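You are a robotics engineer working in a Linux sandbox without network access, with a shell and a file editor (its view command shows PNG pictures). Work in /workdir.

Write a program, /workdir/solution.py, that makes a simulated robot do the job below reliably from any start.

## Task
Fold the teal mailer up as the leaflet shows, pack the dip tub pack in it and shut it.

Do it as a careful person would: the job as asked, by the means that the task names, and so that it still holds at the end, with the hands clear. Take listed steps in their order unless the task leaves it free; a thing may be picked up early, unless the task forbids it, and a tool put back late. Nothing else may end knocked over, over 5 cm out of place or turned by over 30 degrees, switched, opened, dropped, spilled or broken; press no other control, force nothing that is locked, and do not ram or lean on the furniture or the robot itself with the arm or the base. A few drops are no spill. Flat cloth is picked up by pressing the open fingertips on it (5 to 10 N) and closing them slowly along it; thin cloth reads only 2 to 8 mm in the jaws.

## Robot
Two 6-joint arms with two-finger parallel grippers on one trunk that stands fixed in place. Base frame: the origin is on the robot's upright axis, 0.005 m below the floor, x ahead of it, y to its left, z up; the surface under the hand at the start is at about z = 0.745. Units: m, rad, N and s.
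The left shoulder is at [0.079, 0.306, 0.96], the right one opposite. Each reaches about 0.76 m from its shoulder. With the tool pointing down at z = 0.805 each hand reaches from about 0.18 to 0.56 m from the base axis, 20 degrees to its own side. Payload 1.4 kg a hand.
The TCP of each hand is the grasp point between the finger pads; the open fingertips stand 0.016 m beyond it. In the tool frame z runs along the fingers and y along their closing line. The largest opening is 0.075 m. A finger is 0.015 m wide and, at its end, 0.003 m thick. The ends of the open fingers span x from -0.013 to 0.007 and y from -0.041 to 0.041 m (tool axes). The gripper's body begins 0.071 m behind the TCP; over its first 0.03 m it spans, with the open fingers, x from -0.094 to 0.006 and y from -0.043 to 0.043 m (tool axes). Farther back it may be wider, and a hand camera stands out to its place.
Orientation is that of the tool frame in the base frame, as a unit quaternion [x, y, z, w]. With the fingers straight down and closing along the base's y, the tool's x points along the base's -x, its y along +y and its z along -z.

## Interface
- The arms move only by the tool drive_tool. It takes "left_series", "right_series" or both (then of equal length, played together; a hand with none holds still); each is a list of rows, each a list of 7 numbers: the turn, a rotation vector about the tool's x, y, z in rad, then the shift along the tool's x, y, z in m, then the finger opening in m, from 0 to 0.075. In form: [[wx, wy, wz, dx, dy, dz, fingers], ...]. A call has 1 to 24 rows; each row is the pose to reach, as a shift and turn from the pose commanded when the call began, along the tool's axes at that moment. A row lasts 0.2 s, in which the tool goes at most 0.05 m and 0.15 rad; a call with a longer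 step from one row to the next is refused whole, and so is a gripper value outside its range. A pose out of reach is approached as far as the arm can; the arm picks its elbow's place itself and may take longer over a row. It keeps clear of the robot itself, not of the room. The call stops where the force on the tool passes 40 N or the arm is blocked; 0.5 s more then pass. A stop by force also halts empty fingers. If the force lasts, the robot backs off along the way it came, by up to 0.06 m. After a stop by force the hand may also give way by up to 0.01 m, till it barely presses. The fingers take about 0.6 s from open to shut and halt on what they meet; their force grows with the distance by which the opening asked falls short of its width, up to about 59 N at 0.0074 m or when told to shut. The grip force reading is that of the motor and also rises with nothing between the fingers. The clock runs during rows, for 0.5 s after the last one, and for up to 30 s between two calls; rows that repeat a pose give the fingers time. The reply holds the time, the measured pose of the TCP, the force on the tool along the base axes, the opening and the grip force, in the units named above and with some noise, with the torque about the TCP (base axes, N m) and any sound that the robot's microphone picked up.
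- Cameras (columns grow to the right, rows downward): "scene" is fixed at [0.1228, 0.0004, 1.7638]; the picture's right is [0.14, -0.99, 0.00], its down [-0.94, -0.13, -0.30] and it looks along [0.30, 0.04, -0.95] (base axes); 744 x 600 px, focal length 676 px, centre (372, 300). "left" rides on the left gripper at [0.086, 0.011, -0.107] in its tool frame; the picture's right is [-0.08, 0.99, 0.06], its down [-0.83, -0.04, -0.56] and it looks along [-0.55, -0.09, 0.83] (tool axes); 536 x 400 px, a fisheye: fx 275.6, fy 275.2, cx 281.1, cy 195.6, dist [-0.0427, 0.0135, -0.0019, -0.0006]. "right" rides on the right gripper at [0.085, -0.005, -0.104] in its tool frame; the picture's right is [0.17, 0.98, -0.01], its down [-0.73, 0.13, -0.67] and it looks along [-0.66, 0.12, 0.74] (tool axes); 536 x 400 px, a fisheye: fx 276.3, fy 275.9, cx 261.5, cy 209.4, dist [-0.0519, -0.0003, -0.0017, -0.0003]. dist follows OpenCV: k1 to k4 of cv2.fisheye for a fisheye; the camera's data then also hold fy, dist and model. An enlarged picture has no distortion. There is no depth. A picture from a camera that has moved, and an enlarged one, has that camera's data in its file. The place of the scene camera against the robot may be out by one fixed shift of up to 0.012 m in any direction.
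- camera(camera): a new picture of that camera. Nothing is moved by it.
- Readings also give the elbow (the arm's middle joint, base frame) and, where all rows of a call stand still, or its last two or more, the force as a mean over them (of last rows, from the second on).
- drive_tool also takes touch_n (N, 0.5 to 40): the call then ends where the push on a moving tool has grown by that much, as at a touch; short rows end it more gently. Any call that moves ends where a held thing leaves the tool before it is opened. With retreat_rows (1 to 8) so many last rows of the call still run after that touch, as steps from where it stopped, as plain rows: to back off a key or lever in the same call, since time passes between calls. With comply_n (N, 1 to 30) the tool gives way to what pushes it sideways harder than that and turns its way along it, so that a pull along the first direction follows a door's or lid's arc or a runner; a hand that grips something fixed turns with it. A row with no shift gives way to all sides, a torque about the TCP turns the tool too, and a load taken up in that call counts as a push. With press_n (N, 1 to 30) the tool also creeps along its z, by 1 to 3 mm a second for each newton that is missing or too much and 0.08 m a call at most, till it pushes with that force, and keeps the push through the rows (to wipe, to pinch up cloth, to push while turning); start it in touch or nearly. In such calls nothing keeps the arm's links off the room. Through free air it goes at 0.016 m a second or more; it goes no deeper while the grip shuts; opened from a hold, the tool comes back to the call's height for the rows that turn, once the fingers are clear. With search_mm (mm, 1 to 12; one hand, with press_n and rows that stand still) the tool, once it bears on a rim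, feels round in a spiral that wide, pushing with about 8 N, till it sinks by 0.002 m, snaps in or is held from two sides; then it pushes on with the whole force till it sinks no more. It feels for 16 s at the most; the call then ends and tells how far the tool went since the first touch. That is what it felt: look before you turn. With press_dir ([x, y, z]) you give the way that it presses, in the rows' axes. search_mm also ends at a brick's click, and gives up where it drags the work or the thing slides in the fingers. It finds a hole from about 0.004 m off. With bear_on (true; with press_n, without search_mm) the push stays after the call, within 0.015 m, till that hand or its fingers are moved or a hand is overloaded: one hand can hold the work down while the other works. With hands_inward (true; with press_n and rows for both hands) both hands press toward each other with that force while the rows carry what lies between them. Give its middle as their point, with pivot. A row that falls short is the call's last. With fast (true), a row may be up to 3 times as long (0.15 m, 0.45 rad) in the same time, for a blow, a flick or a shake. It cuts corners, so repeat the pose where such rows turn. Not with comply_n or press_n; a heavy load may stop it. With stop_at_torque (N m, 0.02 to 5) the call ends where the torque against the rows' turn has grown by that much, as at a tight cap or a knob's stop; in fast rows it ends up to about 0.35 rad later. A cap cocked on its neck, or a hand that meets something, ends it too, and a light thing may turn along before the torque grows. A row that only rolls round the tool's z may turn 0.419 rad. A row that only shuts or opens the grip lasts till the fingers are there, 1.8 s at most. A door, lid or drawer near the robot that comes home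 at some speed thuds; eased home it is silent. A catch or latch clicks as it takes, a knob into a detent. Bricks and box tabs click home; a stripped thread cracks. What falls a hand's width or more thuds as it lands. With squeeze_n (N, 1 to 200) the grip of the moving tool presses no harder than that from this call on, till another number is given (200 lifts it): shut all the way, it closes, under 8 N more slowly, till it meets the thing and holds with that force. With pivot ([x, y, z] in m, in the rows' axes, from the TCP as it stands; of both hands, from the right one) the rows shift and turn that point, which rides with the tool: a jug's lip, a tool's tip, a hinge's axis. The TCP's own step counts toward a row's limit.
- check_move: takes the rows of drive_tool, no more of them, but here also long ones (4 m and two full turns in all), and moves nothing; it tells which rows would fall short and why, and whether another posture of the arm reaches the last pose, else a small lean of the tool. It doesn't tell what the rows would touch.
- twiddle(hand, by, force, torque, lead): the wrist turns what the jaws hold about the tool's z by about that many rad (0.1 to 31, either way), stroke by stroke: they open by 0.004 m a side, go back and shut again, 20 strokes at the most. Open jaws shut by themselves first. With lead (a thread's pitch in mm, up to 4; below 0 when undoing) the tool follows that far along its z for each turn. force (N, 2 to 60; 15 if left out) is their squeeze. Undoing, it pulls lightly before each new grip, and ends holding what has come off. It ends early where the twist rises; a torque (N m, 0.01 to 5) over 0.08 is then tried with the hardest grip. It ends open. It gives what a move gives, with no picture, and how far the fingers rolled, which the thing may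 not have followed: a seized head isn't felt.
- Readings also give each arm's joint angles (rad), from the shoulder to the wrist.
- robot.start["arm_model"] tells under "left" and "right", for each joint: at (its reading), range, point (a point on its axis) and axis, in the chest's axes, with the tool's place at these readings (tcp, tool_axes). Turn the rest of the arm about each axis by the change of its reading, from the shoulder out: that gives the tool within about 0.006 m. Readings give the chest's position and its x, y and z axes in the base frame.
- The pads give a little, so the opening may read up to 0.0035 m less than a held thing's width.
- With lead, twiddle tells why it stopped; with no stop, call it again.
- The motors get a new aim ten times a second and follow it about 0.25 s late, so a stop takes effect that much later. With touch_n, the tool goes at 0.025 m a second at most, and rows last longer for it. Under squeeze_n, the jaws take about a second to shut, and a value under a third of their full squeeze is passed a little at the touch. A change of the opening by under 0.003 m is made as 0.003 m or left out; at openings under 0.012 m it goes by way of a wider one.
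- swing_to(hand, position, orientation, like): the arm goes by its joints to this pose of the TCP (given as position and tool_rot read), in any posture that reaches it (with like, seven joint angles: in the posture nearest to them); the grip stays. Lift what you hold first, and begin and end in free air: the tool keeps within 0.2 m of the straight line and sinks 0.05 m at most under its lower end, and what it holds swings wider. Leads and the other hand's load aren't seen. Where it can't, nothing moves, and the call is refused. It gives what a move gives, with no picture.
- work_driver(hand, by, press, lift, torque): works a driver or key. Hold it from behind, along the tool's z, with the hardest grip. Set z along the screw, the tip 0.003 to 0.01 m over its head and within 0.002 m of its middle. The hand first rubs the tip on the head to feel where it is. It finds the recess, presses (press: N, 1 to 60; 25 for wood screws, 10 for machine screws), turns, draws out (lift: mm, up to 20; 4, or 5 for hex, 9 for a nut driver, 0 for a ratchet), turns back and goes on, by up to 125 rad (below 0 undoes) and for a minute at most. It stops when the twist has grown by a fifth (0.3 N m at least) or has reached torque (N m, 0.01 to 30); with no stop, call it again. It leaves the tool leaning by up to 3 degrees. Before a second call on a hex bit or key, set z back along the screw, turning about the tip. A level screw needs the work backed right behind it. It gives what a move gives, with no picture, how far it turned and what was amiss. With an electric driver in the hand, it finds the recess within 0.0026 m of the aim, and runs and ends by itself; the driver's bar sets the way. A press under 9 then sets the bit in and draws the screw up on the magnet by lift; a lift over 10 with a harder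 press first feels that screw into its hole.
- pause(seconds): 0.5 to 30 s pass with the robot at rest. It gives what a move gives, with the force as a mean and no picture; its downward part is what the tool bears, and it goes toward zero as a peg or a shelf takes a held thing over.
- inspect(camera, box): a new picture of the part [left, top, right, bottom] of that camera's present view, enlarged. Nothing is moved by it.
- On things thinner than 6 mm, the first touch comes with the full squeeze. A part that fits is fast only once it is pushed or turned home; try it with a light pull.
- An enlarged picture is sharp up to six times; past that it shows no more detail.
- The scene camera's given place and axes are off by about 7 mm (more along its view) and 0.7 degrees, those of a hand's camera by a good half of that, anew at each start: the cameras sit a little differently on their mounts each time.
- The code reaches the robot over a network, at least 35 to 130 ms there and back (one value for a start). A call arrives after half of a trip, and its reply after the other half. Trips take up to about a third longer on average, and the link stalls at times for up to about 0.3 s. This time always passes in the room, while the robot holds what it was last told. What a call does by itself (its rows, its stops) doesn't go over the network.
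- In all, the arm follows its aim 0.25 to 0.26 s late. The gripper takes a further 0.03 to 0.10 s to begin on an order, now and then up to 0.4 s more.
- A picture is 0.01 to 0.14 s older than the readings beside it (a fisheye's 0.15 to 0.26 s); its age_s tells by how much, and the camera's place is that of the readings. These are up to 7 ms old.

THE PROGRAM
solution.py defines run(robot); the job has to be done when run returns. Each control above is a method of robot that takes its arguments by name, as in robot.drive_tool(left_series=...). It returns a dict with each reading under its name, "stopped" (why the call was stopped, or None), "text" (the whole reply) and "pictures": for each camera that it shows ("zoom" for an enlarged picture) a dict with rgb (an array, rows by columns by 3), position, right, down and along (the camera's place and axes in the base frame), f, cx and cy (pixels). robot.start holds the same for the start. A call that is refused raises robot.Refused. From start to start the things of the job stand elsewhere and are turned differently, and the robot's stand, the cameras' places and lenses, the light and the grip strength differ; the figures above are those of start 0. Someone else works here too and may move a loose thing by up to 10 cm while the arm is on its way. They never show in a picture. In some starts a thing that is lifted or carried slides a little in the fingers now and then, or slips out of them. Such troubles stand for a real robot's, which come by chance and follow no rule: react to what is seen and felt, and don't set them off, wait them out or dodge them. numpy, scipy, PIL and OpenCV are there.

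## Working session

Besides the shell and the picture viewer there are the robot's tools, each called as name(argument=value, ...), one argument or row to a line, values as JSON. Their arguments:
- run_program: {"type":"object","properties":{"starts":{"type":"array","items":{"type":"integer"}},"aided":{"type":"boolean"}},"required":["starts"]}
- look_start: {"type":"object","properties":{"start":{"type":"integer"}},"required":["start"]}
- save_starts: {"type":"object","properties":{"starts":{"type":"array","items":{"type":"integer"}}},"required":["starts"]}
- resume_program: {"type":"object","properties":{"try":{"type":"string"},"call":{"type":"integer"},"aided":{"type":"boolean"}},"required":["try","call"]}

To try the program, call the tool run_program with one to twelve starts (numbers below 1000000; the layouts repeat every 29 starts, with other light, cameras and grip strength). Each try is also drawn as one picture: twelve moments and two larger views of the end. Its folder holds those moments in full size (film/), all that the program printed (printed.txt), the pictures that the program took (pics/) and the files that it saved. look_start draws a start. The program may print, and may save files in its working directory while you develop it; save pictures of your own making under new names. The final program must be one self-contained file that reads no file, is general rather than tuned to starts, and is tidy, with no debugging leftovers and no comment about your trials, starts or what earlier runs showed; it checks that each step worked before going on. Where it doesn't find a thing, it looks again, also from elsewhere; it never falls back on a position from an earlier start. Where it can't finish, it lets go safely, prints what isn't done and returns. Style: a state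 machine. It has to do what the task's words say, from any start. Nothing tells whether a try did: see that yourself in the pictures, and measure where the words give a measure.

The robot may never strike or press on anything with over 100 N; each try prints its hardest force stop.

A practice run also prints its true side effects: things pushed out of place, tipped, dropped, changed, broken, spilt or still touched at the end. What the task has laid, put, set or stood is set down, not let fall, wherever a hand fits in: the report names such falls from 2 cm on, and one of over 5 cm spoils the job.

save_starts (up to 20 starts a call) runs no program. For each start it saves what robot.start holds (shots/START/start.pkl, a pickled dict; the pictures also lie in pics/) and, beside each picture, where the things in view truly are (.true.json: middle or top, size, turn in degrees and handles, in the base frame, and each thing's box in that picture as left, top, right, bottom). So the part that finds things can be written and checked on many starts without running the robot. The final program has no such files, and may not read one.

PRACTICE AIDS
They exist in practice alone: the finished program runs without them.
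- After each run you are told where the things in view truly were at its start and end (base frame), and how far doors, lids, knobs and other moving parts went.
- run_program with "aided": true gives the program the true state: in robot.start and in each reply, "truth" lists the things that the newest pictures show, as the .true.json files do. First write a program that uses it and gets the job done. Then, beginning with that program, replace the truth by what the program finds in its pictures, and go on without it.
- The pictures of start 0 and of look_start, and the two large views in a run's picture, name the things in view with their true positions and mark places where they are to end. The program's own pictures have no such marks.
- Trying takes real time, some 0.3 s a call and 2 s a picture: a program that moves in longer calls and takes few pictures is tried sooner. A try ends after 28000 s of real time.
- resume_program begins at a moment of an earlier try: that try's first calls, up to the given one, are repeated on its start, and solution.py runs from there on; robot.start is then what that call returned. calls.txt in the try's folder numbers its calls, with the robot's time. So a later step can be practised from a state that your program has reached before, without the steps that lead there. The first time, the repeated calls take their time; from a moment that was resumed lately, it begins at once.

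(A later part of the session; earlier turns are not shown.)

```bash
cd /workdir && cat src/e_bench.py src/f_blank.py
```

```text
BALL = vec(0, 0, -5)
BOTH_WALLS = ('front', 'back')
RESTS = ((260, 430, 200, 30), (170, 500, 220, 80), (60, 520, 240, 120))


def parts(side, *names):
    return [f'{side} {name}' for name in names]


class Bench:
    """The hands and eyes at the table, with the moves that many steps share."""

    def __init__(self, robot):
        self.robot, self.hands = robot, Hands(robot)
        self.eyes = Eyes(robot, self.hands)
        self.holds, self.way_back = dict.fromkeys(SIDES), None

    @property
    def belief(self):
        return self.eyes.belief

    def box(self, side='right', panel='floor'):
        return Mailer(self.belief.values).frame(side, panel)

    def place(self, x, y, yaw, side='right'):
        """The frame that the mailer's floor would have at that place on the table."""
        table = table_frame(*self.belief['table'])
        return Frame(table.world([x, y, 1.5]), table.axes @ rot_z(yaw) * (SIGN[side], 1, 1))

    def where(self):
        """The place (x, y, yaw) of the floor's middle, were the floor flat on the table."""
        place = self.belief['place']
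        return place - rot_z(place[2])[:, 1] * self.belief['size'][1]

    def hand(self, side):
        """The floor's frame as seen from that side, a way to move that hand, and the mailer's size."""
        return self.box(side), partial(self.hands.move, side), *self.belief['size']

    def require(self, condition, complaint):
        if not condition:
            raise Trouble(complaint)

    def aside(self, side):
        """A point beside the mailer where the hand has room to turn."""
        x, y, _ = self.where()
        return self.place(max(x, 320), min(y, 120), -90, side).world([self.belief['size'][0] + 160, -30, 130])

    def turn_for(self, side, goal):
        """Bring the hand, beside the mailer, into the posture for a goal."""
        self.free(side)
        self.hands.move(side, goal._replace(point=self.aside(side), at=np.zeros(3), force=np.zeros(3), firm=LOOSE),
                        by_joints=True)

    def pinch(self, side, thing, widths=(1, 4.5), squeeze=200):
        self.hands.move(side, Goal(gap=0), Goal(), Goal(), squeeze_n=squeeze)
        self.holds[side] = thing
        self.check_grip(side, widths)

    def check_grip(self, side, widths=(1, 4.5)):
        self.require(widths[0] < self.hands.arms[side].gap < widths[1], f'the {side} hand has no {self.holds[side]}')

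    def let_go(self, side, spread=35, back=70):
        """Take the force off, open the jaws if they hold something, and back off."""
        arm, go = self.hands.arms[side], partial(self.hands.move, side)
        point, axes = self.hands.settle(side), arm.pose()[1]
        grips = arm.gap > arm.goal.gap + 1
        point, self.holds[side] = point + 15 * UP * (not grips), None
        go(Goal(), Goal(gap=min(75, arm.gap + spread * grips)), Goal(point, axes), Goal(point - back * axes[:, 2], axes))

    def free(self, side):
        if self.holds[side]:
            self.let_go(side)
            self.stand_by(side)

    def stand_by(self, side):
        self.hands.move(side, Goal(self.aside(side), at=np.zeros(3), firm=LOOSE))

    def look_around(self, shapes=()):
        """Clear the scene camera's view and find the mailer and the pack."""
        rests = {side: [self.place(x, 0, -90, side)([y, 0, z], aim(heading, 75), firm=LOOSE) for x, y, z, heading in RESTS]
                 for side in SIDES}
        self.hands.go({side: [min(rests[side], key=partial(self.eyes.hidden_by, side))] for side in SIDES}, by_joints=True)
        self.eyes.find(shapes)
        self.pack = self.eyes.pack(self.eyes.overview)

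    def centre(self, side):
        """Slide the box, which that hand holds, back to the work place if it has strayed."""
        target = vec(self.box_x, 0, -90)
        if np.any(np.abs(self.where() - target) > (12, 15, 3.5)):
            box, (tip, axes) = self.box(), self.hands.arms[side].pose()
            self.hands.move(side, self.place(*target)(box.local(tip), box.axes.T @ axes, firm=EXACT), step=8)
            self.belief.put(self.place(*target), 4, 2)

    def bear_down(self, side, press=5):
        self.hands.settle(side)
        self.hands.move(side, Goal(axes=self.hands.arms[side].pose()[1], force=-press * UP, firm=EXACT), squeeze_n=200)

    def hold_front(self, side, press=12, u=35, z=24):
        """Take the front wall from above, stand it upright and press it on the table."""
        def grip(angle, out=0, gap=None, force=0):
            R = rot_x(90 - angle)
            point = vec(u, -w, 0) + R @ (z * UP - out * down(20)[:, 2])
            return self.box(side)(point, R @ down(20), gap, -force * UP, firm=EXACT)

        if self.holds[side] != 'front wall':
            _, go, a, w, H = self.hand(side)
            self.free(OTHER[side])
            self.turn_for(side, grip(80, gap=40))
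            self.eyes.look()
            angle = self.belief['front']
            go(grip(angle, H + 10))
            go(grip(angle), step=15)
            self.pinch(side, 'front wall')
            self.centre(side)
            go(grip(angle, force=press / 2), grip(90, force=press))
            self.belief.fold('front', 89, self.belief.slop['front'])

    def hold_side(self, side):
        """Take a finished side wall from above."""
        def grip(z):
            return self.box(side)([a - RIM / 2, 0, z], rot_x(35) @ aim(0, 90), 35, firm=IN_PLANE)

        if self.holds[side] != 'side wall':
            _, go, a, w, H = self.hand(side)
            self.turn_for(side, grip(H))
            self.eyes.look()
            go(grip(H + 25))
            go(grip(25), step=10)
            self.pinch(side, 'side wall', (7, 12))
            self.centre(side)
            self.bear_down(side)

    def awkwardness(self, side, goal):
        """How many degrees the arm falls short of a goal's orientation; large if it misses the point."""
        arm = self.hands.arms[side]
        q, unmet = arm.solve(goal, EASY_POSTURE)
        return np.degrees(np.linalg.norm(log_rot(goal.axes.T @ arm.pose(q)[1]))) + 20 * max(0, unmet - 3)


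class BlankSteps(Bench):
    """From the flat blank to standing front and back walls."""

    FORK = 71
    VIEWPOINTS = (((200, -30, 170), aim(0, 86)), ((160, 40, 140), aim(-10, 55, -45)), ((170, -20, 90), aim(15, 35)),
                  ((120, -30, 120), aim(70, 45)), ((130, -40, 110), down(20)))

    def survey(self):
        """Find the blank, the pack and the leaflet, and calibrate both arms on the blank."""
        x, y, _ = self.where()
        pairs = []
        for point, axes in self.VIEWPOINTS:
            self.hands.go({side: [self.place(np.clip(x, 360, 400), min(y, 150), -90, side)(point, axes, 75)]
                           for side in SIDES}, by_joints=True)
            self.hands.wait(0.5)
            pairs.append([self.eyes.view(side) for side in SIDES])
        self.eyes.calibrate(pairs)
        self.look_around()
        self.leaflet = self.eyes.leaflet()
        a, w, H = self.belief['size']
        x = self.where()[0]
        self.blank_x = max(x - H, min(np.clip(x, 300, 420), self.leaflet[:, 0, 0].min() - 3 * w - 2 * H))
        self.box_x = max(x - H, np.clip(x, 375, 420))
        self.surveyed = True

    def is_aligned(self):
        return np.all(np.abs(self.where() - (self.blank_x, 70, -92)) < (20, 30, 5))

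    def align(self):
        """Drag the blank, with a fingertip on each side, to where both hands can work on it."""
        a, w, H = self.belief['size']
        start, target = self.where(), vec(self.blank_x, 70, -92)
        spots = {'left': a + H / 2, 'right': np.interp(start[1], (100, 300), (a - 25, a + 1.5 * H))}

        def touch(side, t, z, force=0):
            here, ahead = (self.place(*(start + (target - start) * s), side).world([spots[side], 0, z]) for s in (t, t + 0.1))
            frame = self.place(0, 0, -90, side)
            pull = 0.4 * unit(ahead - here) @ frame.axes * (t > 0)
            return frame(frame.local(here), down(20), 0, force * (pull - UP))

        self.hands.go({side: [touch(side, 0, 70)] for side in SIDES}, by_joints=True)
        self.hands.go({side: [touch(side, 0, 15)] for side in SIDES})
        self.eyes.look()
        self.hands.go({side: [touch(side, 0, 3, 1), touch(side, 0, 3, 6)] for side in SIDES}, step=5)
        self.hands.go({side: [touch(side, t, 3, 6) for t in np.linspace(0.01, 1, 20)] for side in SIDES})
        for side in SIDES:
            self.hands.settle(side)
        self.hands.go({side: [Goal(), touch(side, 1, 70)] for side in SIDES})
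        self.look_around()

    def fold_back(self):
        """Lift the blank by its right strip, take it over by its front and roll it about the back wall's hinge."""
        self.pinch_strip(self.ease_strip())
        self.hand_over()
        self.crease_back()

    def ease_strip(self):
        """Rub the right strip's edge up with the flat of the fingers; it then stays a little off the table."""
        left, go_left, a, w, H = self.hand('left')
        box, go, *_ = self.hand('right')
        end = a + 2 * H + RIM - 1.2
        self.hands.go({'left': [left([60, 0, 70], aim(20, 62), 0)], 'right': [box([end + 15, 0, 70], aim(0, 86), 0)]},
                      by_joints=True)
        self.hands.go({'left': [left([30, 0, 14])], 'right': [box([end + 12, 0, 20], aim(0, 86), firm=EXACT)]})
        self.eyes.look()
        left, box = self.box('left'), self.box('right')
        go_left(left([30, 0, 2], force=-UP), step=3)
        self.hands.settle('left')
        go_left(Goal(force=-10 * UP))
        self.holds['left'] = 'floor'
        go(box([end + 7, 0, 5]))
        go(box([end + 6, 0, -2.5], force=-UP), box([end - 3, 0, -2.5], force=(-1.5, 0, -1)), step=3)
        self.hands.settle('right')
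        go(box(force=(-3, 0, -0.5)))
        edge = box.local(self.hands.settle('right'))

        def rub(z, force):
            return box(edge + (-z * z / 150, 0, z), force=(-force, 0, 0))

        go(*[rub(z, 3) for z in (5, 10, 16, 21, 26)], step=3)
        self.hands.wait(4)
        go(*[rub(z, 2.5) for z in (21, 16, 10, 5)], rub(5, 0), box(edge + (10, 0, 5)), step=3)
        return edge

    def pinch_strip(self, edge):
        box, go, *_ = self.hand('right')

        def scoop(u, z, dip, force=(0, 0, 0)):
            axes = rot_y(-dip) @ aim(10, 0)
            return box(edge + (u, 0, z), axes, 16, force, finger(axes, -UP, 16))

        go(scoop(8, 25, 33), scoop(5, 6, 33))
        go(scoop(4, 1, 33, -UP), scoop(-14, 1, 33, (-1.5, 0, -1)), step=3)
        go(scoop(-22, 4, 29, (-1, 0, 0)), scoop(-28, 12, 24, (-0.5, 0, 0)), step=4)
        go(box(edge + (-29, 0, 14), gap=0), squeeze_n=200)
        self.pinch('right', 'strip')
        self.let_go('left', back=40)
        self.hands.move('left', self.box('left')([300, -20, 150], aim(10, 20), 50))

    def hand_over(self):
        """Tilt the blank up on its far end, so that the left hand can fork over the front wall and the floor."""
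        box, go, a, w, H = self.hand('right')
        tip, axes = self.hands.arms['right'].pose()
        tip, axes = box.local(tip) + (3, 0, -10), rot_y(16) @ box.axes.T @ axes
        heel = vec(-60, 3 * w + 2 * H - 9, 0)
        start = self.where()
        target = vec(np.interp(start[0], (300, 420), (310, 380)), 55, -112)

        def tilted(t, pitch, roll):
            flat = self.place(*(start + (target - start) * t))
            R = flat.axes @ rot_x(-pitch) @ rot_y(-roll)
            return Frame(flat.world(heel) - R @ heel, R)

        way = [tilted(*stage)(tip, axes, firm=EXACT) for stage in ((0, 1, 3), (0, 8, 14), (0.5, 30, 12), (1, 55, 10))]
        self.way_back = 'right', way[2::-1]
        go(*way[1:], step=12)
        self.check_grip('right')
        self.belief.put(tilted(1, 54, 14), 12, 5)
        self.belief.fold(PANELS[1:], 0, 2)
        self.eyes.look()
        left, go_left, *_ = self.hand('left')
        deep, axes = vec(15, self.FORK + 6 - w - H, 0), aim(80, 0, 180)
        go_left(left(deep - 130 * axes[:, 2] + (200, 0, 40), axes, 50), by_joints=True)
        go_left(left(deep - 98 * axes[:, 2], axes, firm=EXACT))
        go_left(left(deep), step=12)
        self.pinch('left', 'blank')
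        self.way_back = None
        self.let_go('right', spread=48)
        self.hands.move('right', self.place(330, 0, -90)([300, 0, 170], aim(10, 25)))
        self.belief.loosen('lift', (5, 2, 2))
        self.eyes.look()

    def crease_back(self):
        """Press the back wall's hinge on the table and fold the floor far over it, so that it keeps a right angle."""
        held, go, a, w, H = self.hand('left')
        tip, axes = self.hands.arms['left'].pose()
        hinge, beyond = vec(0, w, 0), vec(0, 2 * w + 2 * H - 9, 0)
        tip, axes = held.local(tip) - hinge, held.axes.T @ axes * (1, -1, 1)
        far = np.interp(self.blank_x, (300, 420), (0, 1))
        spot = vec(310, 80, -114) + far * vec(55, 85, 14)
        flat = self.place(*spot, 'left')

        def roll(angle, force=0, up=0, gap=None):
            """Past upright the jaws open as the card slants in them, and the palm bears on its edge."""
            lean = min(angle, np.interp(angle, (120, 145), (100, 95)) - 6 * far)
            slant = np.radians(min(angle, 137) - lean) * (gap is None)
            gap = gap or min(75, 2 * self.FORK * np.tan(slant))
            point = hinge + rot_x(-angle) @ (tip + (0, self.FORK / np.cos(slant) - self.FORK, 0))
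            point += beyond - rot_x(-up) @ beyond
            return flat(point, rot_x(-lean) @ axes, gap, -force * UP, finger(axes, -UP, gap), EXACT)

        go(roll(55, up=50), roll(57, 1, 35), roll(61, 1, 20), step=12)
        go(roll(65, 2, 8), *[roll(angle, 4) for angle in (68, 80, 94)], step=8)
        self.check_grip('left')
        go(*[roll(angle, np.interp(angle, (105, 125), (4, 3))) for angle in range(96, 147, 2)], step=8)
        self.hands.wait(12)
        go(roll(130, 1), *[roll(angle, 1, gap=75) for angle in (112, 100, 85, 72)], step=8)
        self.let_go('left', back=110)
        self.hands.move('left', self.place(*spot, 'left')([200, 0, 220], down(30)))
        floor, turn = self.place(*spot), rot_x(-85)
        self.belief.put(Frame(floor.world(hinge - turn @ hinge), floor.axes @ turn), 10, 6)
        self.belief.fold('back', 85, 8)
        self.eyes.look()

    def fold_front(self):
        """Take the front wall from above, bring the floor down at the work place and fold the wall up from it."""
        _, go, a, w, H = self.hand('left')
        start, target = self.where(), vec(self.box_x, 0, -90)
        near = vec(min(self.box_x, self.blank_x + 35), -15, -90)
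        pitch = self.belief['lift'][1]
        lean = pitch + self.belief['front']

        def grip(place, pitch, lean, force=0, up=0, out=0, gap=0):
            R = rot_x(90 - lean)
            point = vec(50, w, up) + rot_x(-pitch) @ (0, -2 * w, 0) + R @ (18 * UP - out * down(20)[:, 2])
            return self.place(*place, 'left')(point, R @ down(20), gap, -force * UP, firm=EXACT)

        self.stand_by('right')
        go(grip(start, pitch, lean, out=H + 5, gap=50))
        go(grip(start, pitch, lean, gap=50), step=15)
        self.pinch('left', 'front wall')
        go(grip(start, 80, 80, up=18), grip(near - (30, 0, 0), 72, 72, up=22), grip(near, 55, 55), step=15)
        go(*[grip(near, *stage) for stage in ((40, 58, 1), (22, 65, 2), (5, 75, 2))], grip(target, 0, 80, 1), step=8)
        go(grip(target, 0, 95, 6), grip(target, 0, 112, 6), step=8)
        self.hands.wait(5)
        go(grip(target, 0, 90, 12))
        self.check_grip('left')
        self.belief.put(self.place(*target), 8, 3)
        self.belief.fold(BOTH_WALLS, (90, 72), 8)
        self.eyes.look()
```

```bash
cd /workdir && cat src/g_sides.py src/h_pack.py src/i_lid.py src/j_job.py
```

```text
class SideSteps(Bench):
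    """The ears and the rolled side walls."""

    def fold_ear(self, side, wall):
        """Sweep an ear far into the box with a fingertip, so that it springs back to a right angle."""
        _, go, a, w, H = self.hand(side)
        k = 1 if wall == 'back' else -1
        heights, radii = {'back': ((27, 28, 22), (28, 27, 33)), 'front': ((H - 22,) * 3, (28, 33, 38))}[wall]
        headings = {'back': ((0, 60, 140), (-5, 20, 45)), 'front': ((0, 90, 140), (50, 25, 15))}[wall]
        push = {'back': vec(0.2, -1.3, -0.3), 'front': vec(0.4, 1.4, 0)}[wall]

        def sweep(angle, force=0, radius=None, height=None, off=0):
            R, stages = rot_z(-k * angle), (30, 90, 150)
            lean = np.interp(angle, stages, (1, 1, 0.6)) * (90 - self.belief[wall])
            spot = radius or np.interp(angle, stages, radii), (6.5 + off) * k, height or np.interp(angle, stages, heights)
            axes = aim(np.interp(angle, *headings), np.interp(angle, (90, 130), (41.5 - 3.5 * k, 45)))
            return self.box(side)(vec(a - 3, k * w, 0) + rot_x(-k * lean) @ R @ spot, axes, 0, force * R @ push, BALL)

        self.hold_front(OTHER[side])
        self.turn_for(side, sweep(0))
        self.eyes.look()
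        off = {'back': 22, 'front': 10}[wall]
        go(sweep(0, 0, w + 20, off=off), sweep(0, 0, 30, off=off))
        go(*[sweep(angle, 0.5) for angle in (0, 30, 60, 90)], sweep(115, 1.2), sweep(135, 1.2), step=8)
        if self.hands.arms[side].lag()[2] < 6:
            self.hands.follow(side, [sweep(156, 1.2)], 2, step=8)
        self.hands.wait(8)
        go(*[sweep(angle) for angle in (135, 110, 85)], step=4)
        go(sweep(70), sweep(60, radius=70, height=H + 20), step=15)
        self.stand_by(side)
        self.belief.fold(f'{side} {wall} ear', 95, 6)
        self.eyes.look()

    def raise_strip(self, side):
        """Tip the box to get a finger under a side strip, and crease the strip so that it stays off the table."""
        _, go, a, w, H = self.hand(side)
        other, length = OTHER[side], 2 * H + RIM
        self.hold_front(other)
        self.turn_for(side, self.under(side, 0, 0))
        self.eyes.look()
        box, hold = self.box(side), self.hands.arms[other].goal
        go(box([a + length + 30, -20, 60], aim(15, 35)), box([a + length + 14, -20, 6]))
        self.hands.move(other, Goal(), Goal(hold.point + 35 * UP), step=10)
        go(box([a + length - 15, -20, 5]), step=8)
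        self.hands.move(other, Goal(hold.point), hold, step=10)
        go(*[self.under(side, angle, 2 * H - 9 - angle / 10, -20) for angle in (12, 30, 50, 62)], step=10)
        go(*[self.under(side, angle, 2 * H + out, -20) for angle, out in ((45, -14), (15, -12), (15, 25), (40, 35))], step=12)
        self.belief.fold(f'{side} outer', 24, 6)
        self.eyes.look()

    def under(self, side, angle, radius, v=0, dip=35):
        """The goal with a fingertip under a side strip that stands at that angle."""
        point = vec(self.belief['size'][0], v, 0) + rot_y(-angle) @ (radius, 0, -4)
        return self.box(side)(point, aim(15, dip), 0)

    def comb_ears(self, side):
        """Stroke the back ear down with the flat of the fingers till they lie on the front ear too."""
        _, go, a, w, H = self.hand(side)
        spot = vec(0, 18.5 - w, 0.705 * H + (0.295 * H - 3.5) * 28 / (w - 4.5))

        def lay(angle, up=0, rub=0, press=0):
            arm = rot_x(angle - 90) @ spot
            point = arm + (a - np.interp(angle, (60, 90), (2, 8)), w - 17.5, 7 + up)
            force = rub * (rot_x(155) @ unit(arm) - (0.3, 0, 0)) - press * vec(0.15, 0, 1)
            return self.box(side)(point, aim(22, 27, -8), 0, force, vec(-11.5, 0, -28), EXACT)

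        self.hold_front(OTHER[side])
        self.turn_for(side, lay(90))
        slip = 3
        for _ in range(3):
            self.eyes.look()
            start = self.belief['back'] - slip
            go(lay(start, 25))
            go(lay(start, 5), lay(start, press=2), *[lay(angle, rub=3) for angle in np.linspace(start, 90, 5)[1:]],
               lay(90, press=4), step=4)
            self.holds[side] = 'ears'
            self.belief.fold('back', 86, 8)
            self.eyes.look()
            if self.belief['back'] > 84.5:
                return
            slip += 89 - self.belief['back']
            go(lay(90), lay(80, 25))
            self.belief.fold('back', 75, 8)
        raise Trouble('the back wall does not come upright')

    def hold_ears(self, side):
        """Pinch both ears of a side where they meet, which keeps the front and back walls upright."""
        def grip(z):
            return self.box(side)([a - 3, 0, z], rot_x(30) @ aim(0, 90), 45, at=vec(-8, 0, -25), firm=IN_PLANE)

        _, go, a, w, H = self.hand(side)
        self.comb_ears(OTHER[side])
        self.turn_for(side, grip(H))
        self.eyes.look()
        go(grip(H + 45))
        go(grip(35), step=10)
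        self.pinch(side, 'ears')
        self.bear_down(side)

    def roll_side(self, side):
        """Stand a side strip up, roll it over the ears with open jaws, and press its tabs into the floor."""
        other, curled = OTHER[side], self.belief[f'{side} rim'] + self.belief[f'{side} inner'] > 45
        if other in self.locked:
            self.hold_side(other)
        elif curled:
            self.comb_ears(other)
        else:
            self.hold_ears(other)
        self.turn_for(side, self.under(side, 0, 0))
        self.eyes.look()
        box, go, a, w, H = self.hand(side)

        def curl(angle, gap, dip, force=0, outer=90, off=0):
            axes, R = rot_x(40) @ aim(0, dip), rot_y(90 - outer - angle)
            point = vec(a, 0, 0) + rot_y(90 - outer) @ (-3 * min(1, angle / 90), 0, H) + R @ (3 + off, 0, 30)
            return box(point, axes, gap, R @ (-force, 0, 0), finger(axes, (-1, 0, 0), gap), IN_PLANE)

        def straddle(z, gap, dip=92, force=0):
            axes = rot_x(40) @ aim(0, dip)
            return box([a + 1.5, 0, z], axes, gap, -force * UP, finger(axes, (1, 0, 0), gap), IN_PLANE)

        outer, rim, inner = (self.belief[hinge] for hinge in parts(side, 'outer', 'rim', 'inner'))
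        if not curled:
            go(self.under(side, 8, 2 * H + 25, -20))
            go(self.under(side, 12, 2 * H - 10, -20), self.under(side, 30, 2 * H - 12, -13), self.under(side, 50, 2 * H - 14, -7),
               self.under(side, 70, H + 36, 0, 42), curl(-20, 15, 50), curl(0, 30, 55, 1), step=8)
            go(curl(30, 40, 60, 2), curl(60, 40, 65, 2), step=6)
        else:
            go(curl(rim + inner, 55, 45, outer=outer, off=45))
            go(curl(rim + inner, 55, 45, outer=outer, off=3), curl(92, 48, 55, outer=70, off=2), step=8)
        go(curl(90, 40, 68, 2), curl(112, 36, 75, 2), curl(135, 30, 82, 2), step=6)
        go(straddle(H - 32, 28, 88, 2), straddle(H - 40, 28, 90, 2), step=5)
        self.belief.fold(parts(side, 'outer', 'rim', 'inner'), (48, 57, 58), 5)
        clicks = self.hands.clicks
        for _ in range(3):
            go(straddle(H - 38, 18, 90), straddle(H - 38, 18, 90), straddle(H - 40, 32, 90), squeeze_n=200)
            self.hands.follow(side, [straddle(H - 43, 30, 90, 3)], 8, step=5)
            go(*[straddle(H - 43, gap) for gap in (22, 16, 10, 0, 0, 0)])
            if self.hands.arms[side].gap < 12:
                self.press_tabs(side, clicks + 2)
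            if self.hands.clicks > clicks:
                break
        self.require(self.hands.clicks > clicks, f'the tabs of the {side} wall do not click')
        self.locked.add(side)
        self.holds[side] = 'side wall'
        self.belief.fold(parts(side, 'front ear', 'back ear', 'outer', 'rim', 'inner'), (90, 90, 90, 80, 100), 0.5)
        self.belief.fold(BOTH_WALLS, 89.5, 0.3)
        self.bear_down(side)

    def press_tabs(self, side, clicks):
        """Slide down the doubled wall with a light grip till so many clicks have been heard."""
        self.hands.move(side, Goal(), Goal(), squeeze_n=9)
        for force in (16, 22, 28):
            if self.hands.clicks < clicks and self.box().local(self.hands.settle(side))[2] > 8:
                self.hands.move(side, Goal(force=-force * UP))


class PackSteps(Bench):
    """Handling the dip tub pack, which the right hand takes across its middle."""

    GRIP = vec(0, 0, 16)
    GRIP_WIDTHS = (34, 54)

    def pack_corners(self, place, margin=0):
        return place[:2] + vec((1, 1), (1, -1), (-1, 1), (-1, -1)) * (68 + margin, 24 + margin) @ rot_z(place[2])[:2, :2].T

    def is_clear(self, place, margin=0):
        """Whether the pack, at that place, leaves the hands and the mailer room."""
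        corners = self.pack_corners(place, margin)
        return corners[:, 0].min() > self.box_x + 95 and corners[:, 1].max() < -160

    def grasp(self, place, up=0, firm=IN_PLANE):
        return self.place(*place)(self.GRIP + up * UP, down(20), firm=firm)

    def handier(self, place, firm=IN_PLANE):
        """How awkward the grasp at a place is, and the place turned the way round that suits the hand."""
        turned = [place + (0, 0, turn) for turn in (0, 180)]
        return min(((self.awkwardness('right', self.grasp(p, firm=firm)) + 3 * np.sin(np.radians(p[2])), p) for p in turned),
                   key=lambda option: option[0])

    def find_pack(self):
        """Look for the pack from above, then with the right hand's camera from several places."""
        for side in SIDES:
            self.free(side)
        self.look_around()
        for x, y in ((300, -350), (420, -300), (420, -150)):
            if self.pack is None:
                self.hands.move('right', self.place(x, y, -90)([0, 0, 260], aim(0, 80), 75), by_joints=True)
                self.pack = self.eyes.pack(self.eyes.view('right'))
        self.require(self.pack is not None, 'the pack is not to be seen')

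    def take_pack(self, firm):
        """Grasp the pack; returns its place and the tool's axes in its frame."""
        go = partial(self.hands.move, 'right')
        place = self.handier(self.pack, firm)[1]
        go(self.grasp(place, 85, firm)._replace(gap=75), by_joints=True)
        self.pack = None
        for above, below in ((85, 38), (38, 0)):
            seen = self.eyes.pack(self.eyes.view('right'))
            self.require(seen is not None and np.linalg.norm(seen[:2] - place[:2]) < 25, 'the pack is not where it was')
            place = vec(*seen[:2], place[2] + (seen[2] - place[2] + 90) % 180 - 90)
            go(self.grasp(place, above - 5, firm), self.grasp(place, below, firm), step=12)
        self.require(self.hands.arms['right'].lag()[2] > -10, 'the fingers stand on the pack')
        self.pinch('right', 'pack', self.GRIP_WIDTHS, squeeze=12)
        self.way_back = 'right', [self.grasp(place, 15, firm), self.grasp(place, 0, firm)]
        return self.place(*place).axes.T @ self.hands.arms['right'].goal.axes

    def set_pack_down(self, goal):
        self.hands.move('right', goal._replace(force=-1.5 * UP), step=10)
        self.holds['right'] = self.way_back = None
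        self.hands.move('right', Goal(gap=self.hands.arms['right'].gap + 16), Goal(), Goal(goal.point + 75 * UP, firm=LOOSE))

    def park_pack(self):
        """Set the pack down where it is out of the way and easy to take."""
        spots = [vec(self.box_x + x, y, yaw) for x in range(130, 200, 10) for y in (-215, -235, -255)
                 for yaw in range(-180, -89, 15)]
        spot = min((spot for spot in spots if self.is_clear(spot, 8)), key=lambda spot: (
            self.awkwardness('right', self.grasp(spot)) - spot[1] / 10
            + sum(max(0, 45 + cv2.pointPolygonTest(self.leaflet, corner, True)) for corner in self.pack_corners(spot))))
        self.take_pack(vec(90, 10, 600))
        self.hands.move('right', Goal(self.hands.arms['right'].goal.point + 15 * UP, force=UP))
        self.hands.move('right', self.grasp(spot, 15)._replace(force=UP), step=20)
        self.check_grip('right', self.GRIP_WIDTHS)
        self.set_pack_down(self.grasp(spot))
        self.look_around()

    def is_packed(self):
        """Whether the pack lies within the walls."""
        box = self.box()
        corners = (self.pack_corners(self.pack, -8) - box.origin[:2]) @ box.axes[:2, :2]
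        return np.all(np.abs(corners) < self.belief['size'][:2])

    def put_pack_in(self):
        _, go, a, w, H = self.hand('right')
        axes = self.take_pack(IN_PLANE)

        def carry(u, v, z):
            return self.box()(self.GRIP + (u, v, z), axes, force=UP, firm=EXACT)

        go(Goal(self.hands.arms['right'].goal.point + 15 * UP, force=UP), carry(a + 150, w, 15), carry(a + 120, -15, 15), step=20)
        self.eyes.look()
        self.check_grip('right', self.GRIP_WIDTHS)
        self.way_back[1][:0] = carry(a + 120, -15, H + 14), carry(a + 150, w, 15)
        go(carry(a + 90, -15, H + 14), carry(20, -12, H + 14), carry(0, -3, H + 10), step=20)
        self.check_grip('right', self.GRIP_WIDTHS)
        self.set_pack_down(carry(0, 0, 3))
        go(self.box()([a + 30, -40, 120]))
        self.stand_by('right')
        self.look_around()


class LidSteps(Bench):
    """The flap, the wings and shutting the lid."""

    def fold_flap(self):
        """Pinch the flap from above and twist it toward the front."""
        self.hold_side('right')
        _, go, a, w, H = self.hand('left')

        def grip(lid, flap, radius=16, gap=0, force=0, u=a - 32):
            R = rot_x(self.belief['back'] - 90 + lid)
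            point = vec(u, w, H) + R @ ((2 * w - 3) * UP + radius * rot_x(flap) @ UP)
            return self.box('left')(point, R @ rot_x(flap) @ down(25), gap, R @ (0, force, 0), firm=IN_PLANE)

        self.turn_for('left', grip(0, 0, gap=50))
        self.eyes.look()
        lid, flap = self.belief['lid'], self.belief['flap']
        go(grip(lid, flap, 25, 50, u=a + 130)._replace(firm=LOOSE), grip(lid, flap, 22, 50, u=a + 15))
        go(grip(lid, flap, gap=50), step=12)
        self.pinch('left', 'flap')
        go(*[grip(lid, flap, force=1) for lid, flap in ((0, 20), (-5, 50), (-10, 75), (-15, 100))], step=8)
        self.hands.wait(6)
        go(grip(-5, 65), step=12)
        go(grip(-3, 60, gap=35), grip(-3, 60, 50, 35, u=a + 50))
        self.holds['left'] = None
        self.stand_by('left')
        self.belief.fold('flap', 56, 6)
        self.eyes.look()

    def fold_wing(self, side):
        """Push a wing in with one finger of the open jaws, then close them on it and the lid."""
        _, go, a, w, H = self.hand(side)

        def jaws(u, v, gap=50, force=(0, 0, 0), h=42):
            return self.box(side)([a - 10.7 + u, w + v, H + h], aim(0, 20, -90), gap, force, vec(0, gap / 2, 0), EXACT)

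        def sweep(angle, force):
            R = rot_z(-angle)
            return jaws(*(R @ (30, 3, 0))[:2], force=R @ (0, -force, 0), h=np.interp(angle, (30, 90), (34, 42)))

        self.hold_front(OTHER[side], 14)
        self.turn_for(side, sweep(0, 0))
        self.eyes.look()
        go(jaws(H + 35, 28, h=34)._replace(firm=LOOSE), jaws(28, 28, h=34))
        go(sweep(0, 2), step=8)
        self.hands.follow(side, [sweep(angle, 3) for angle in (20, 40, 60, 80, 100)], 3, step=8)
        go(sweep(115, 1.5), jaws(-25, -28, 50, (-1.5, 0, 0)), step=8)
        go(*[jaws(-25, v, gap, (-1, 0, 0)) for v, gap in ((-28, 30), (-19, 21), (-11, 13))], step=5)
        self.hands.wait(8)
        go(jaws(-25, -19, 21), jaws(-25, -28, 30), jaws(-20, -29, 34), jaws(10, -29, 34), step=2)
        go(jaws(60, -30))
        self.stand_by(side)
        self.belief.fold(f'{side} wing', 95, 6)
        self.eyes.look()

    def shut_lid(self):
        """Hold flap and lid in the V of the open jaws, swing them down till the flap is in, and press the lid home."""
        _, go, a, w, H = self.hand('right')

        def tuck(lid, flap, gap=33, force=0, up=0, u=0):
            R = rot_x(lid)
            point = vec(u, w, H) + R @ ((2 * w - 3 + up) * UP + rot_x(flap) @ (0, 1.5, 29))
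            axes = rot_x(max(0, lid - 25)) @ down(20)
            return self.box()(point, axes, gap, force * R @ (0, -0.2, -1), finger(down(20), (0, -1, 0), gap), IN_PLANE)

        def press(lid, lean, gap, force=0):
            point = vec(0, w, H) + rot_x(lid) @ (0, 2, 2 * w - 27)
            return self.box()(point, rot_x(lean) @ down(20), gap, -force * UP, finger(down(20), (0, 1, 0), gap), IN_PLANE)

        self.free('left')
        self.turn_for('right', tuck(0, 60, 40))
        self.eyes.look()
        flap = self.belief['flap']
        go(tuck(0, flap, 40, up=30, u=a + 130)._replace(firm=LOOSE), tuck(0, flap, 40, up=30))
        go(tuck(0, flap + 4, 40, 1), tuck(4, 88, 40, 2.5), tuck(12, 108, 36, 3.5), tuck(25, 113, force=3), step=8)
        go(tuck(40, 113, force=2.5), step=8)
        go(tuck(55, 113, force=2.5), step=8)
        go(tuck(62, 113, force=2.5), tuck(70, 112, force=2.5), step=8)
        go(press(71, 30, 33, 1), press(73, 10, 33, 1), press(75, 0, 33, 1), step=8)
        go(press(80, 0, 35, 1.5), press(90, 0, 0, 2), press(90, 0, 0, 6), step=5)
        self.hands.wait(10)
        go(press(90, 0, 0), press(65, 0, 0), step=8)
        self.stand_by('right')
        self.belief.fold(['lid', 'flap', 'left wing', 'right wing'], 90, 4)
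        self.eyes.look(10)


class Job(BlankSteps, SideSteps, PackSteps, LidSteps):
    """The state machine. Each state is one step, and the next is chosen from how the mailer looks after it."""

    TRIES = 4

    def __init__(self, robot):
        super().__init__(robot)
        self.surveyed, self.lost, self.pack, self.locked, self.tries = False, True, None, set(), Counter()

    def next_state(self):
        angle = self.belief
        if self.lost:
            return 'take_stock',
        if not self.surveyed:
            return 'survey',
        if max(angle['back'], angle['front']) < 45:
            if self.pack is None:
                return 'find_pack',
            if not self.is_clear(self.pack) or self.handier(self.pack)[0] > 20:
                return 'park_pack',
            return ('fold_back',) if self.is_aligned() else ('align',)
        if angle['lift'][1] > 30:
            return 'fold_front',
        open_sides = [side for side in ('right', 'left') if side not in self.locked]
        for side in open_sides:
            for wall in BOTH_WALLS:
                if angle[f'{side} {wall} ear'] < 78:
                    return 'fold_ear', side, wall
            if angle[f'{side} outer'] < 14:
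                return 'raise_strip', side
        if open_sides:
            return 'roll_side', open_sides[-1]
        if angle['flap'] < 35:
            if self.pack is None or any(self.holds.values()):
                return 'find_pack',
            return ('fold_flap',) if self.is_packed() else ('put_pack_in',)
        for side in ('right', 'left'):
            if angle[f'{side} wing'] < 84:
                return 'fold_wing', side
        return ('shut_lid',) if angle['lid'] < 84 else None

    def release(self):
        """Set down what is carried, let go and take both hands away."""
        if self.way_back:
            (side, goals), self.way_back = self.way_back, None
            self.attempt(self.hands.move, side, *goals, step=12)
        for side in sorted(SIDES, key=lambda side: bool(self.holds[side])):
            if self.surveyed and np.linalg.norm(self.hands.arms[side].pose()[0] - self.box().origin) < 280:
                self.attempt(self.let_go, side)
                self.attempt(self.stand_by, side)
            self.attempt(self.hands.park, side)

    def take_stock(self):
        """Find the mailer and the pack afresh."""
        self.release()
        back = self.belief['back']
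        shapes = [(back, 0), (back, back)] if max(back, self.belief['front']) > 45 else [(0, 0), (35, 0), (70, 0), (75, 75)]
        self.look_around(shapes if self.surveyed else ())
        self.lost = False

    def attempt(self, action, *arguments, **options):
        try:
            action(*arguments, **options)
        except (Trouble, self.robot.Refused) as trouble:
            print(f'{action.__name__}: {trouble}')
            self.lost = True

    def step(self, state):
        self.tries[state] += 1
        self.attempt(getattr(self, state[0]), *state[1:])

    def run(self):
        while (state := self.next_state()) and self.tries[state] < self.TRIES:
            self.step(state)
        self.release()
        print('Not done:', ' '.join(state)) if state else print('The mailer is folded, packed and shut.')


def run(robot):
    Job(robot).run()
```

```bash
cd /workdir && cat src/z_dbg.py lg.sh mk.py ed.py
```

```text
import io, pickle, sys, time, traceback, zlib
LONG = dict(zip(PANELS[1:], ['front wall', 'back wall', 'lid', 'tuck flap'] + [f'{s} {p}' for s in SIDES for p in ('front ear', 'back ear', 'outer wall', 'wall top', 'inner wall', 'lid wing')]))
SHORT = dict(zip(PANELS[1:], ['F', 'B', 'lid', 'flap'] + [s + p for s in 'LR' for p in ('fe', 'be', 'o', 't', 'i', 'w')]))
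class D: truth = {}; shown = {}; calls = 0; looks = 0; job = None; out = None; clock = 0; fails = 0
class Halt(BaseException): pass
def fmt(v, n=0): return ('[' + ' '.join(f'{x:.{n}f}' for x in v) + ']').replace('-0 ', '0 ').replace('-0]', '0]')
def log(*a):
    if D.out: print(*a, file=D.out, flush=True)
class Counted:
    def __init__(self, robot):
        self.r, self.start, self.Refused = robot, robot.start, robot.Refused; self.hear(robot.start)
    def hear(self, r):
        D.truth.update({t['name'].replace('teal mailer ', ''): t for t in r.get('truth') or []}); D.clock = r.get('clock', D.clock)
        if r.get('heard'): log('   HEARD', r['heard'])
        if r.get('stopped'): log('   STOP', r['stopped'][:70])
    def __getattr__(self, name):
        def call(**k):
            D.calls += 1; r = getattr(self.r, name)(**k); self.hear(r)
            if name == 'check_move' and 'short' in r['text']: log('   CHECK', r['text'][:6] + r['text'][r['text'].find('('):][:80])
            return r
        return call
class Pk(pickle.Pickler):
    def persistent_id(self, o):
        if isinstance(o, Counted): return 'robot'
        if isinstance(o, type) and o.__module__ == __name__: return o.__name__
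def dumps(o):
    f = io.BytesIO(); Pk(f).dump(o); return zlib.compress(f.getvalue(), 1)
def loads(b, robot=None):
    class U(pickle.Unpickler):
        def persistent_load(self, n): return robot if n == 'robot' else globals()[n]
    return U(io.BytesIO(zlib.decompress(b))).load()
def wrap(cls):
    def deco(f):
        old = getattr(cls, f.__name__); setattr(cls, f.__name__, lambda self, *a, **k: f(self, partial(old, self), *a, **k))
    return deco
@wrap(View)
def __init__(self, old, name, picture, arms, white):
    old(name, picture, arms, white); self.white = white
View.__getstate__ = lambda s: dict(s.__dict__, teal=None, red=None, rgb=cv2.imencode(*D.codec(s.rgb))[1])
def _set(s, d):
    s.__dict__.update(d); s.rgb = cv2.imdecode(s.rgb, 1); s.teal, s.red = colours(s.rgb / s.white)
View.__setstate__ = _set
def caller():
    return next(f'{f.name}:{f.lineno}' for f in traceback.extract_stack()[-2::-1] if f.name not in ('go', 'move', '<lambda>', 'update', 'take_in', 'look', 'find', 'plan', '<dictcomp>'))
def truths():
    m = D.truth.get('teal mailer'); out = ''
    if not m: return ''
    now = np.r_[np.array(m['centre']) * 1000, m['yaw'], m['tilt']]
    if np.abs(now - D.shown.get('m', 0)).max() > 1.5: D.shown['m'] = now; out += 'm' + fmt(now) + ' '
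    for h, n in LONG.items():
        if n in D.truth and abs(D.truth[n]['now'] - D.shown.get(n, 0)) > 1.9: D.shown[n] = D.truth[n]['now']; out += f"{SHORT[h]}={D.shown[n]:.0f} "
    return out
@wrap(Hands)
def go(self, old, goals, *a, **k):
    try: old(goals, *a, **k)
    finally:
        out = ''
        for s in goals:
            arm = self.arms[s]; F = D.job.place(*D.job.where(), s); tip, R = arm.pose()
            out += f"{s[0]}{fmt(F.local(tip + R @ arm.goal.at))} e{fmt(-arm.lag() @ F.axes)} F{fmt(arm.push() @ F.axes)} " + (f'g{arm.gap:.1f} ' if arm.gap > .3 else '')
            D.moves.append((caller(), s, arm.q, arm.command, arm.way, arm.goal.force))
        log(' ', caller(), out + truths())
@wrap(Belief)
def update(self, old, views):
    D.looks += 1; t = time.time()
    if D.out: D.codec = lambda im: ('.png', im); open(f'look_{D.looks}.bin', 'wb').write(dumps((self, views, D.truth, caller())))
    ok = old(views); c = self.agreement(views, self.values).sum(1); m = D.truth.get('teal mailer'); out = ''
    if m: out = 'd' + fmt(Mailer(self.values).origins[0] - np.array(m['centre']) * 1000) + f" dyaw{self['place'][2] - m['yaw']:.0f} "
    if np.abs(self['lift']).max() > 1: out += 'lift' + fmt(self['lift']) + ' '
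    for h, n in LONG.items():
        true = D.truth.get(n, {}).get('now')
        if true is None: out += f'{SHORT[h]}:{self[h]:.0f} ' * bool(abs(self[h]) > 4 and self.slop[h] > 1)
        elif abs(true - self[h]) > 3.5 or h in BOTH_WALLS and true > 5: out += f'{SHORT[h]}:{self[h]:.0f}/{true:.0f} '
    log(f'  LOOK{D.looks}', caller(), 'ok' if ok else 'BAD', f'{c[1]:.0f}/{c[0]:.0f}', fmt(self['place']), out, f'{time.time() - t:.0f}s')
    return ok
@wrap(Eyes)
def pack(self, old, view):
    p = old(view); t = D.truth.get('dip tub pack')
    log('  PACK', view.name, p is not None and fmt(p), t and fmt([*np.array(t['centre']) * 1000, t['yaw'], t['tilt']])); return p
@wrap(Job)
def step(self, old, state):
    name = '_'.join(state); D.codec = lambda im: ('.png', im * 0)
    open(f'mark_{D.calls}.bin', 'wb').write(dumps((self, D.truth, D.calls, D.looks)))
    log(f'STATE {name} call {D.calls} t={D.clock:.0f} real={time.time() - D.t0:.0f}')
    if any(name.startswith(s) for s in HALT): raise Halt(name)
    lost = self.lost; old(state)
    if self.lost:
        D.fails += 1; log('FAILED', name)
        if D.fails > FAILS: raise Halt('failed ' + name)
_print = print
def print(*a, **k):
    _print(*a, **k)
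    if not k: log('PRINT', *a)
def run(robot):
    D.out, D.moves, D.t0 = open('log.txt', 'w'), [], time.time(); robot = Counted(robot)
    if STATE:
        D.job, truth, D.calls, D.looks = loads(STATE, robot); D.truth = {**truth, **D.truth}
    else: D.job = Job(robot)
    try: D.job.run()
    except Halt as e: print('HALT', e)
    except Exception: print(traceback.format_exc()[-500:])
    pickle.dump(D.moves, open('moves.pkl', 'wb')); D.out.close()
# lg.sh RUN "STARTS" regex
for s in $2; do echo "# $s"; grep -E "$3" /workdir/runs/$1_start$s/log.txt | grep -v -E "^  (turn_for|stand_by|look_around|survey|let_go)" | sed -E 's/^ +//; s/  [0-9]+s$//; s/dyaw-?0 //; s/^(LOOK[0-9]+) [a-z_]+:[0-9]+/\1/; s/^[a-z_]+:[0-9]*([0-9]{2}) /\1 /' | cut -c1-140; done
"""mk.py final | mk.py [halt=a,b] [fails=n] [state=runs/x/mark_n.bin]"""
import glob,sys,ast,time
o=dict(a.split('=') for a in sys.argv[1:] if '=' in a); final='final' in sys.argv
s='\n\n\n'.join(open(f).read().strip('\n') for f in sorted(glob.glob('/workdir/src/*.py')) if not(final and 'z_dbg' in f))+'\n'
if not final: s+=f"HALT = {[h for h in o.get('halt','').split(',') if h]}\nFAILS = {o.get('fails',0)}\nSTATE = {repr(open(o['state'],'rb').read()) if 'state' in o else None}\n"
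ast.parse(s); open('/workdir/solution.py','w').write(s); print(time.strftime('%H:%M'),s.count('\n'),'lines')
def rep(f,*pairs):
    import glob
    p=glob.glob(f'/workdir/src/{f}_*.py')[0]; s=open(p).read()
    for a,b in zip(pairs[::2],pairs[1::2]):
        assert s.count(a)==1,(s.count(a),a); s=s.replace(a,b)
    open(p,'w').write(s)
def cut(f,a,b,new):
    import glob
    p=glob.glob(f'/workdir/src/{f}_*.py')[0]; s=open(p).read(); assert s.count(a)==1,(s.count(a),a)
    i=s.index(a); j=s.index(b,i) if b else len(s); open(p,'w').write(s[:i]+new+s[j:])
```

```bash
cd /workdir && for s in 24 11 21 22 3 6; do echo "# $s"; grep -E "STATE|FAILED|PRINT" runs/085_start$s/log.txt | sed -E 's/STATE //; s/ call / /; s/ real=.*//' | tr '\n' ';'; echo; done; sh lg.sh 085 24 '.' | sed -n '/STATE shut_lid/,$p'; sh lg.sh 085 3 '.' | sed -n '/STATE shut_lid/,/STATE fold_wing/p'
```

```text
# 24
take_stock 0 t=0;survey 6 t=6;park_pack 40 t=60;align 63 t=93;fold_back 82 t=123;fold_front 158 t=236;fold_ear_right_front 178 t=264;fold_ear_right_back 199 t=293;raise_strip_right 221 t=325;fold_ear_left_front 241 t=346;fold_ear_left_back 281 t=403;raise_strip_left 303 t=436;roll_side_left 323 t=457;roll_side_right 387 t=527;find_pack 420 t=568;put_pack_in 433 t=586;fold_flap 463 t=629;fold_wing_right 502 t=676;fold_wing_left 555 t=744;shut_lid 617 t=811;PRINT The mailer is folded, packed and shut.;
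# 11
take_stock 0 t=0;survey 6 t=6;park_pack 40 t=60;align 64 t=92;fold_back 83 t=120;fold_front 159 t=232;fold_ear_right_front 179 t=259;fold_ear_right_back 201 t=288;raise_strip_right 222 t=319;fold_ear_left_front 242 t=340;fold_ear_left_back 284 t=397;raise_strip_left 305 t=428;roll_side_left 325 t=448;roll_side_right 391 t=519;PRINT roll_side: the tabs of the right wall do not click;FAILED roll_side_right;take_stock 460 t=591;roll_side_right 474 t=609;PRINT roll_side: the tabs of the right wall do not click;FAILED roll_side_right;PRINT HALT failed roll_side_right;
# 21
take_stock 0 t=0;survey 6 t=5;park_pack 40 t=65;align 64 t=99;fold_back 83 t=130;fold_front 159 t=244;fold_ear_right_front 179 t=271;fold_ear_right_back 200 t=300;raise_strip_right 222 t=332;fold_ear_left_front 242 t=353;fold_ear_left_back 284 t=409;raise_strip_left 306 t=442;roll_side_left 326 t=462;roll_side_right 390 t=534;find_pack 422 t=574;put_pack_in 435 t=592;fold_flap 465 t=635;fold_wing_right 502 t=681;fold_wing_left 557 t=749;fold_wing_left 618 t=814;fold_wing_left 658 t=854;fold_wing_left 698 t=894;PRINT Not done: fold_wing left;
# 22
take_stock 0 t=0;survey 6 t=8;find_pack 40 t=63;park_pack 51 t=82;PRINT park_pack: the robot is in its own way;FAILED park_pack;take_stock 55 t=82;find_pack 64 t=96;PRINT find_pack: the robot is in its own way;FAILED find_pack;PRINT HALT failed find_pack;
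# 3
take_stock 0 t=0;survey 6 t=5;park_pack 40 t=58;align 65 t=99;align 85 t=133;align 104 t=163;align 123 t=193;fold_back 142 t=222;fold_front 218 t=332;fold_ear_right_front 238 t=358;fold_ear_right_back 259 t=389;raise_strip_right 281 t=420;fold_ear_left_front 301 t=440;fold_ear_left_back 343 t=495;raise_strip_left 365 t=526;roll_side_left 385 t=545;roll_side_right 447 t=611;find_pack 482 t=652;put_pack_in 495 t=670;fold_flap 526 t=714;fold_wing_right 563 t=759;fold_wing_left 619 t=824;shut_lid 676 t=884;fold_wing_right 707 t=924;PRINT fold_wing: the left hand has no front wall;FAILED fold_wing_right;take_stock 718 t=938;fold_wing_right 728 t=947;PRINT fold_wing: the left hand has no front wall;FAILED fold_wing_right;PRINT HALT failed fold_wing_right;
# 6
take_stock 0 t=0;survey 6 t=6;park_pack 39 t=56;align 64 t=91;align 83 t=119;align 102 t=146;align 121 t=172;PRINT Not done: align;
STATE shut_lid call 617 t=811 real=1493
LOOK46 ok 381/432 [481 -4 -91] d[-7 1 -1] F:89/90 B:89/89
92 r[-2 34 211] e[-3 -1 -6] F[0 0 0] g40.0 
93 r[0 -13 143] e[-1 -3 4] F[0 2 -5] g32.8 B=91 lid=24 flap=111 
94 r[1 -29 121] e[1 0 3] F[-1 2 -5] g32.9 m[435 -3 739 -92 0] lid=40 
95 r[1 -40 94] e[1 1 0] F[0 1 -2] g33.0 m[439 -3 739 -92 0] lid=57 flap=107 
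96 r[2 -45 69] e[2 3 2] F[0 0 1] g32.5 m[443 -5 739 -92 0] lid=70 flap=103 
97 r[-3 -16 88] e[-3 11 5] F[0 -1 -1] g32.6 m[446 -3 739 -92 0] lid=73 
98 r[-1 -36 58] e[-1 -6 -2] F[0 1 -6] m[446 -5 739 -93 0] lid=91 flap=88 
00 r[0 -22 94] e[0 -1 -2] F[0 0 1] 
LOOK47 ok 306/345 [495 -7 -92] d[-8 1 -1] dyaw1 F:89/89 B:90/91 Lw:90/96 Rw:90/98
PRINT The mailer is folded, packed and shut.
STATE shut_lid call 676 t=884 real=1542
LOOK52 ok 329/400 [481 5 -89] d[-1 -2 -6] F:90/90 B:89/90
92 r[0 31 222] e[-1 -2 1] F[1 0 2] g40.0 
93 r[-1 -12 151] e[-1 -1 8] F[0 1 -5] g32.0 lid=23 flap=108 
94 r[0 -28 130] e[0 1 7] F[-1 2 -5] g32.0 m[429 6 737 -89 0] lid=38 
95 r[-1 -39 103] e[-1 2 4] F[-1 3 -3] g32.0 m[439 7 737 -90 0] lid=57 flap=94 
96 r[-1 -45 77] e[-1 2 4] F[-1 4 -3] g31.7 m[449 6 737 -90 0] lid=71 flap=76 
97 r[-3 -18 95] e[-3 8 6] F[0 -1 -2] g31.7 m[452 7 737 -90 0] lid=75 flap=62 
98 r[-3 -37 73] e[-3 -7 7] F[0 2 -9] m[442 3 737 -94 0] F=91 lid=86 flap=48 
00 r[-2 -19 102] e[-2 1 0] F[0 0 -1] m[445 4 737 -94 0] lid=70 
LOOK53 ok 214/350 [495 -8 -93] d[-4 -1 -6] F:90/91 B:89/91 lid:90/54 flap:90/49 Lw:90/96 Rw:77/97
STATE fold_wing_right call 707 t=924 real=1623
```

```bash
cd /workdir && ls runs/085_start24 | grep -v -E "look_|mark_" ; ls runs/085_start24/film runs/085_start24/pics | tail -22; ls runs/085_start3/pics | tail -22; tail -30 runs/085_start24/printed.txt
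```

```text
calls.txt
film
film.png
log.txt
moves.pkl
pics
printed.txt
solution.py
623_left.json
623_left.png
624_right.json
624_right.png
663_zoom.json
663_zoom.png
664_left.json
664_left.png
665_right.json
665_right.png
672_zoom.json
672_zoom.png
673_left.json
673_left.png
674_right.json
674_right.png
695_zoom.json
695_zoom.png
696_left.json
696_left.png
697_right.json
697_right.png
755_zoom.json
755_zoom.png
756_left.json
756_left.png
757_right.json
757_right.png
761_zoom.json
761_zoom.png
762_left.json
762_left.png
763_right.json
763_right.png
778_scene.json
778_scene.png
779_zoom.json
779_zoom.png
782_zoom.json
782_zoom.png
783_left.json
783_left.png
784_right.json
784_right.png
The mailer is folded, packed and shut.
```

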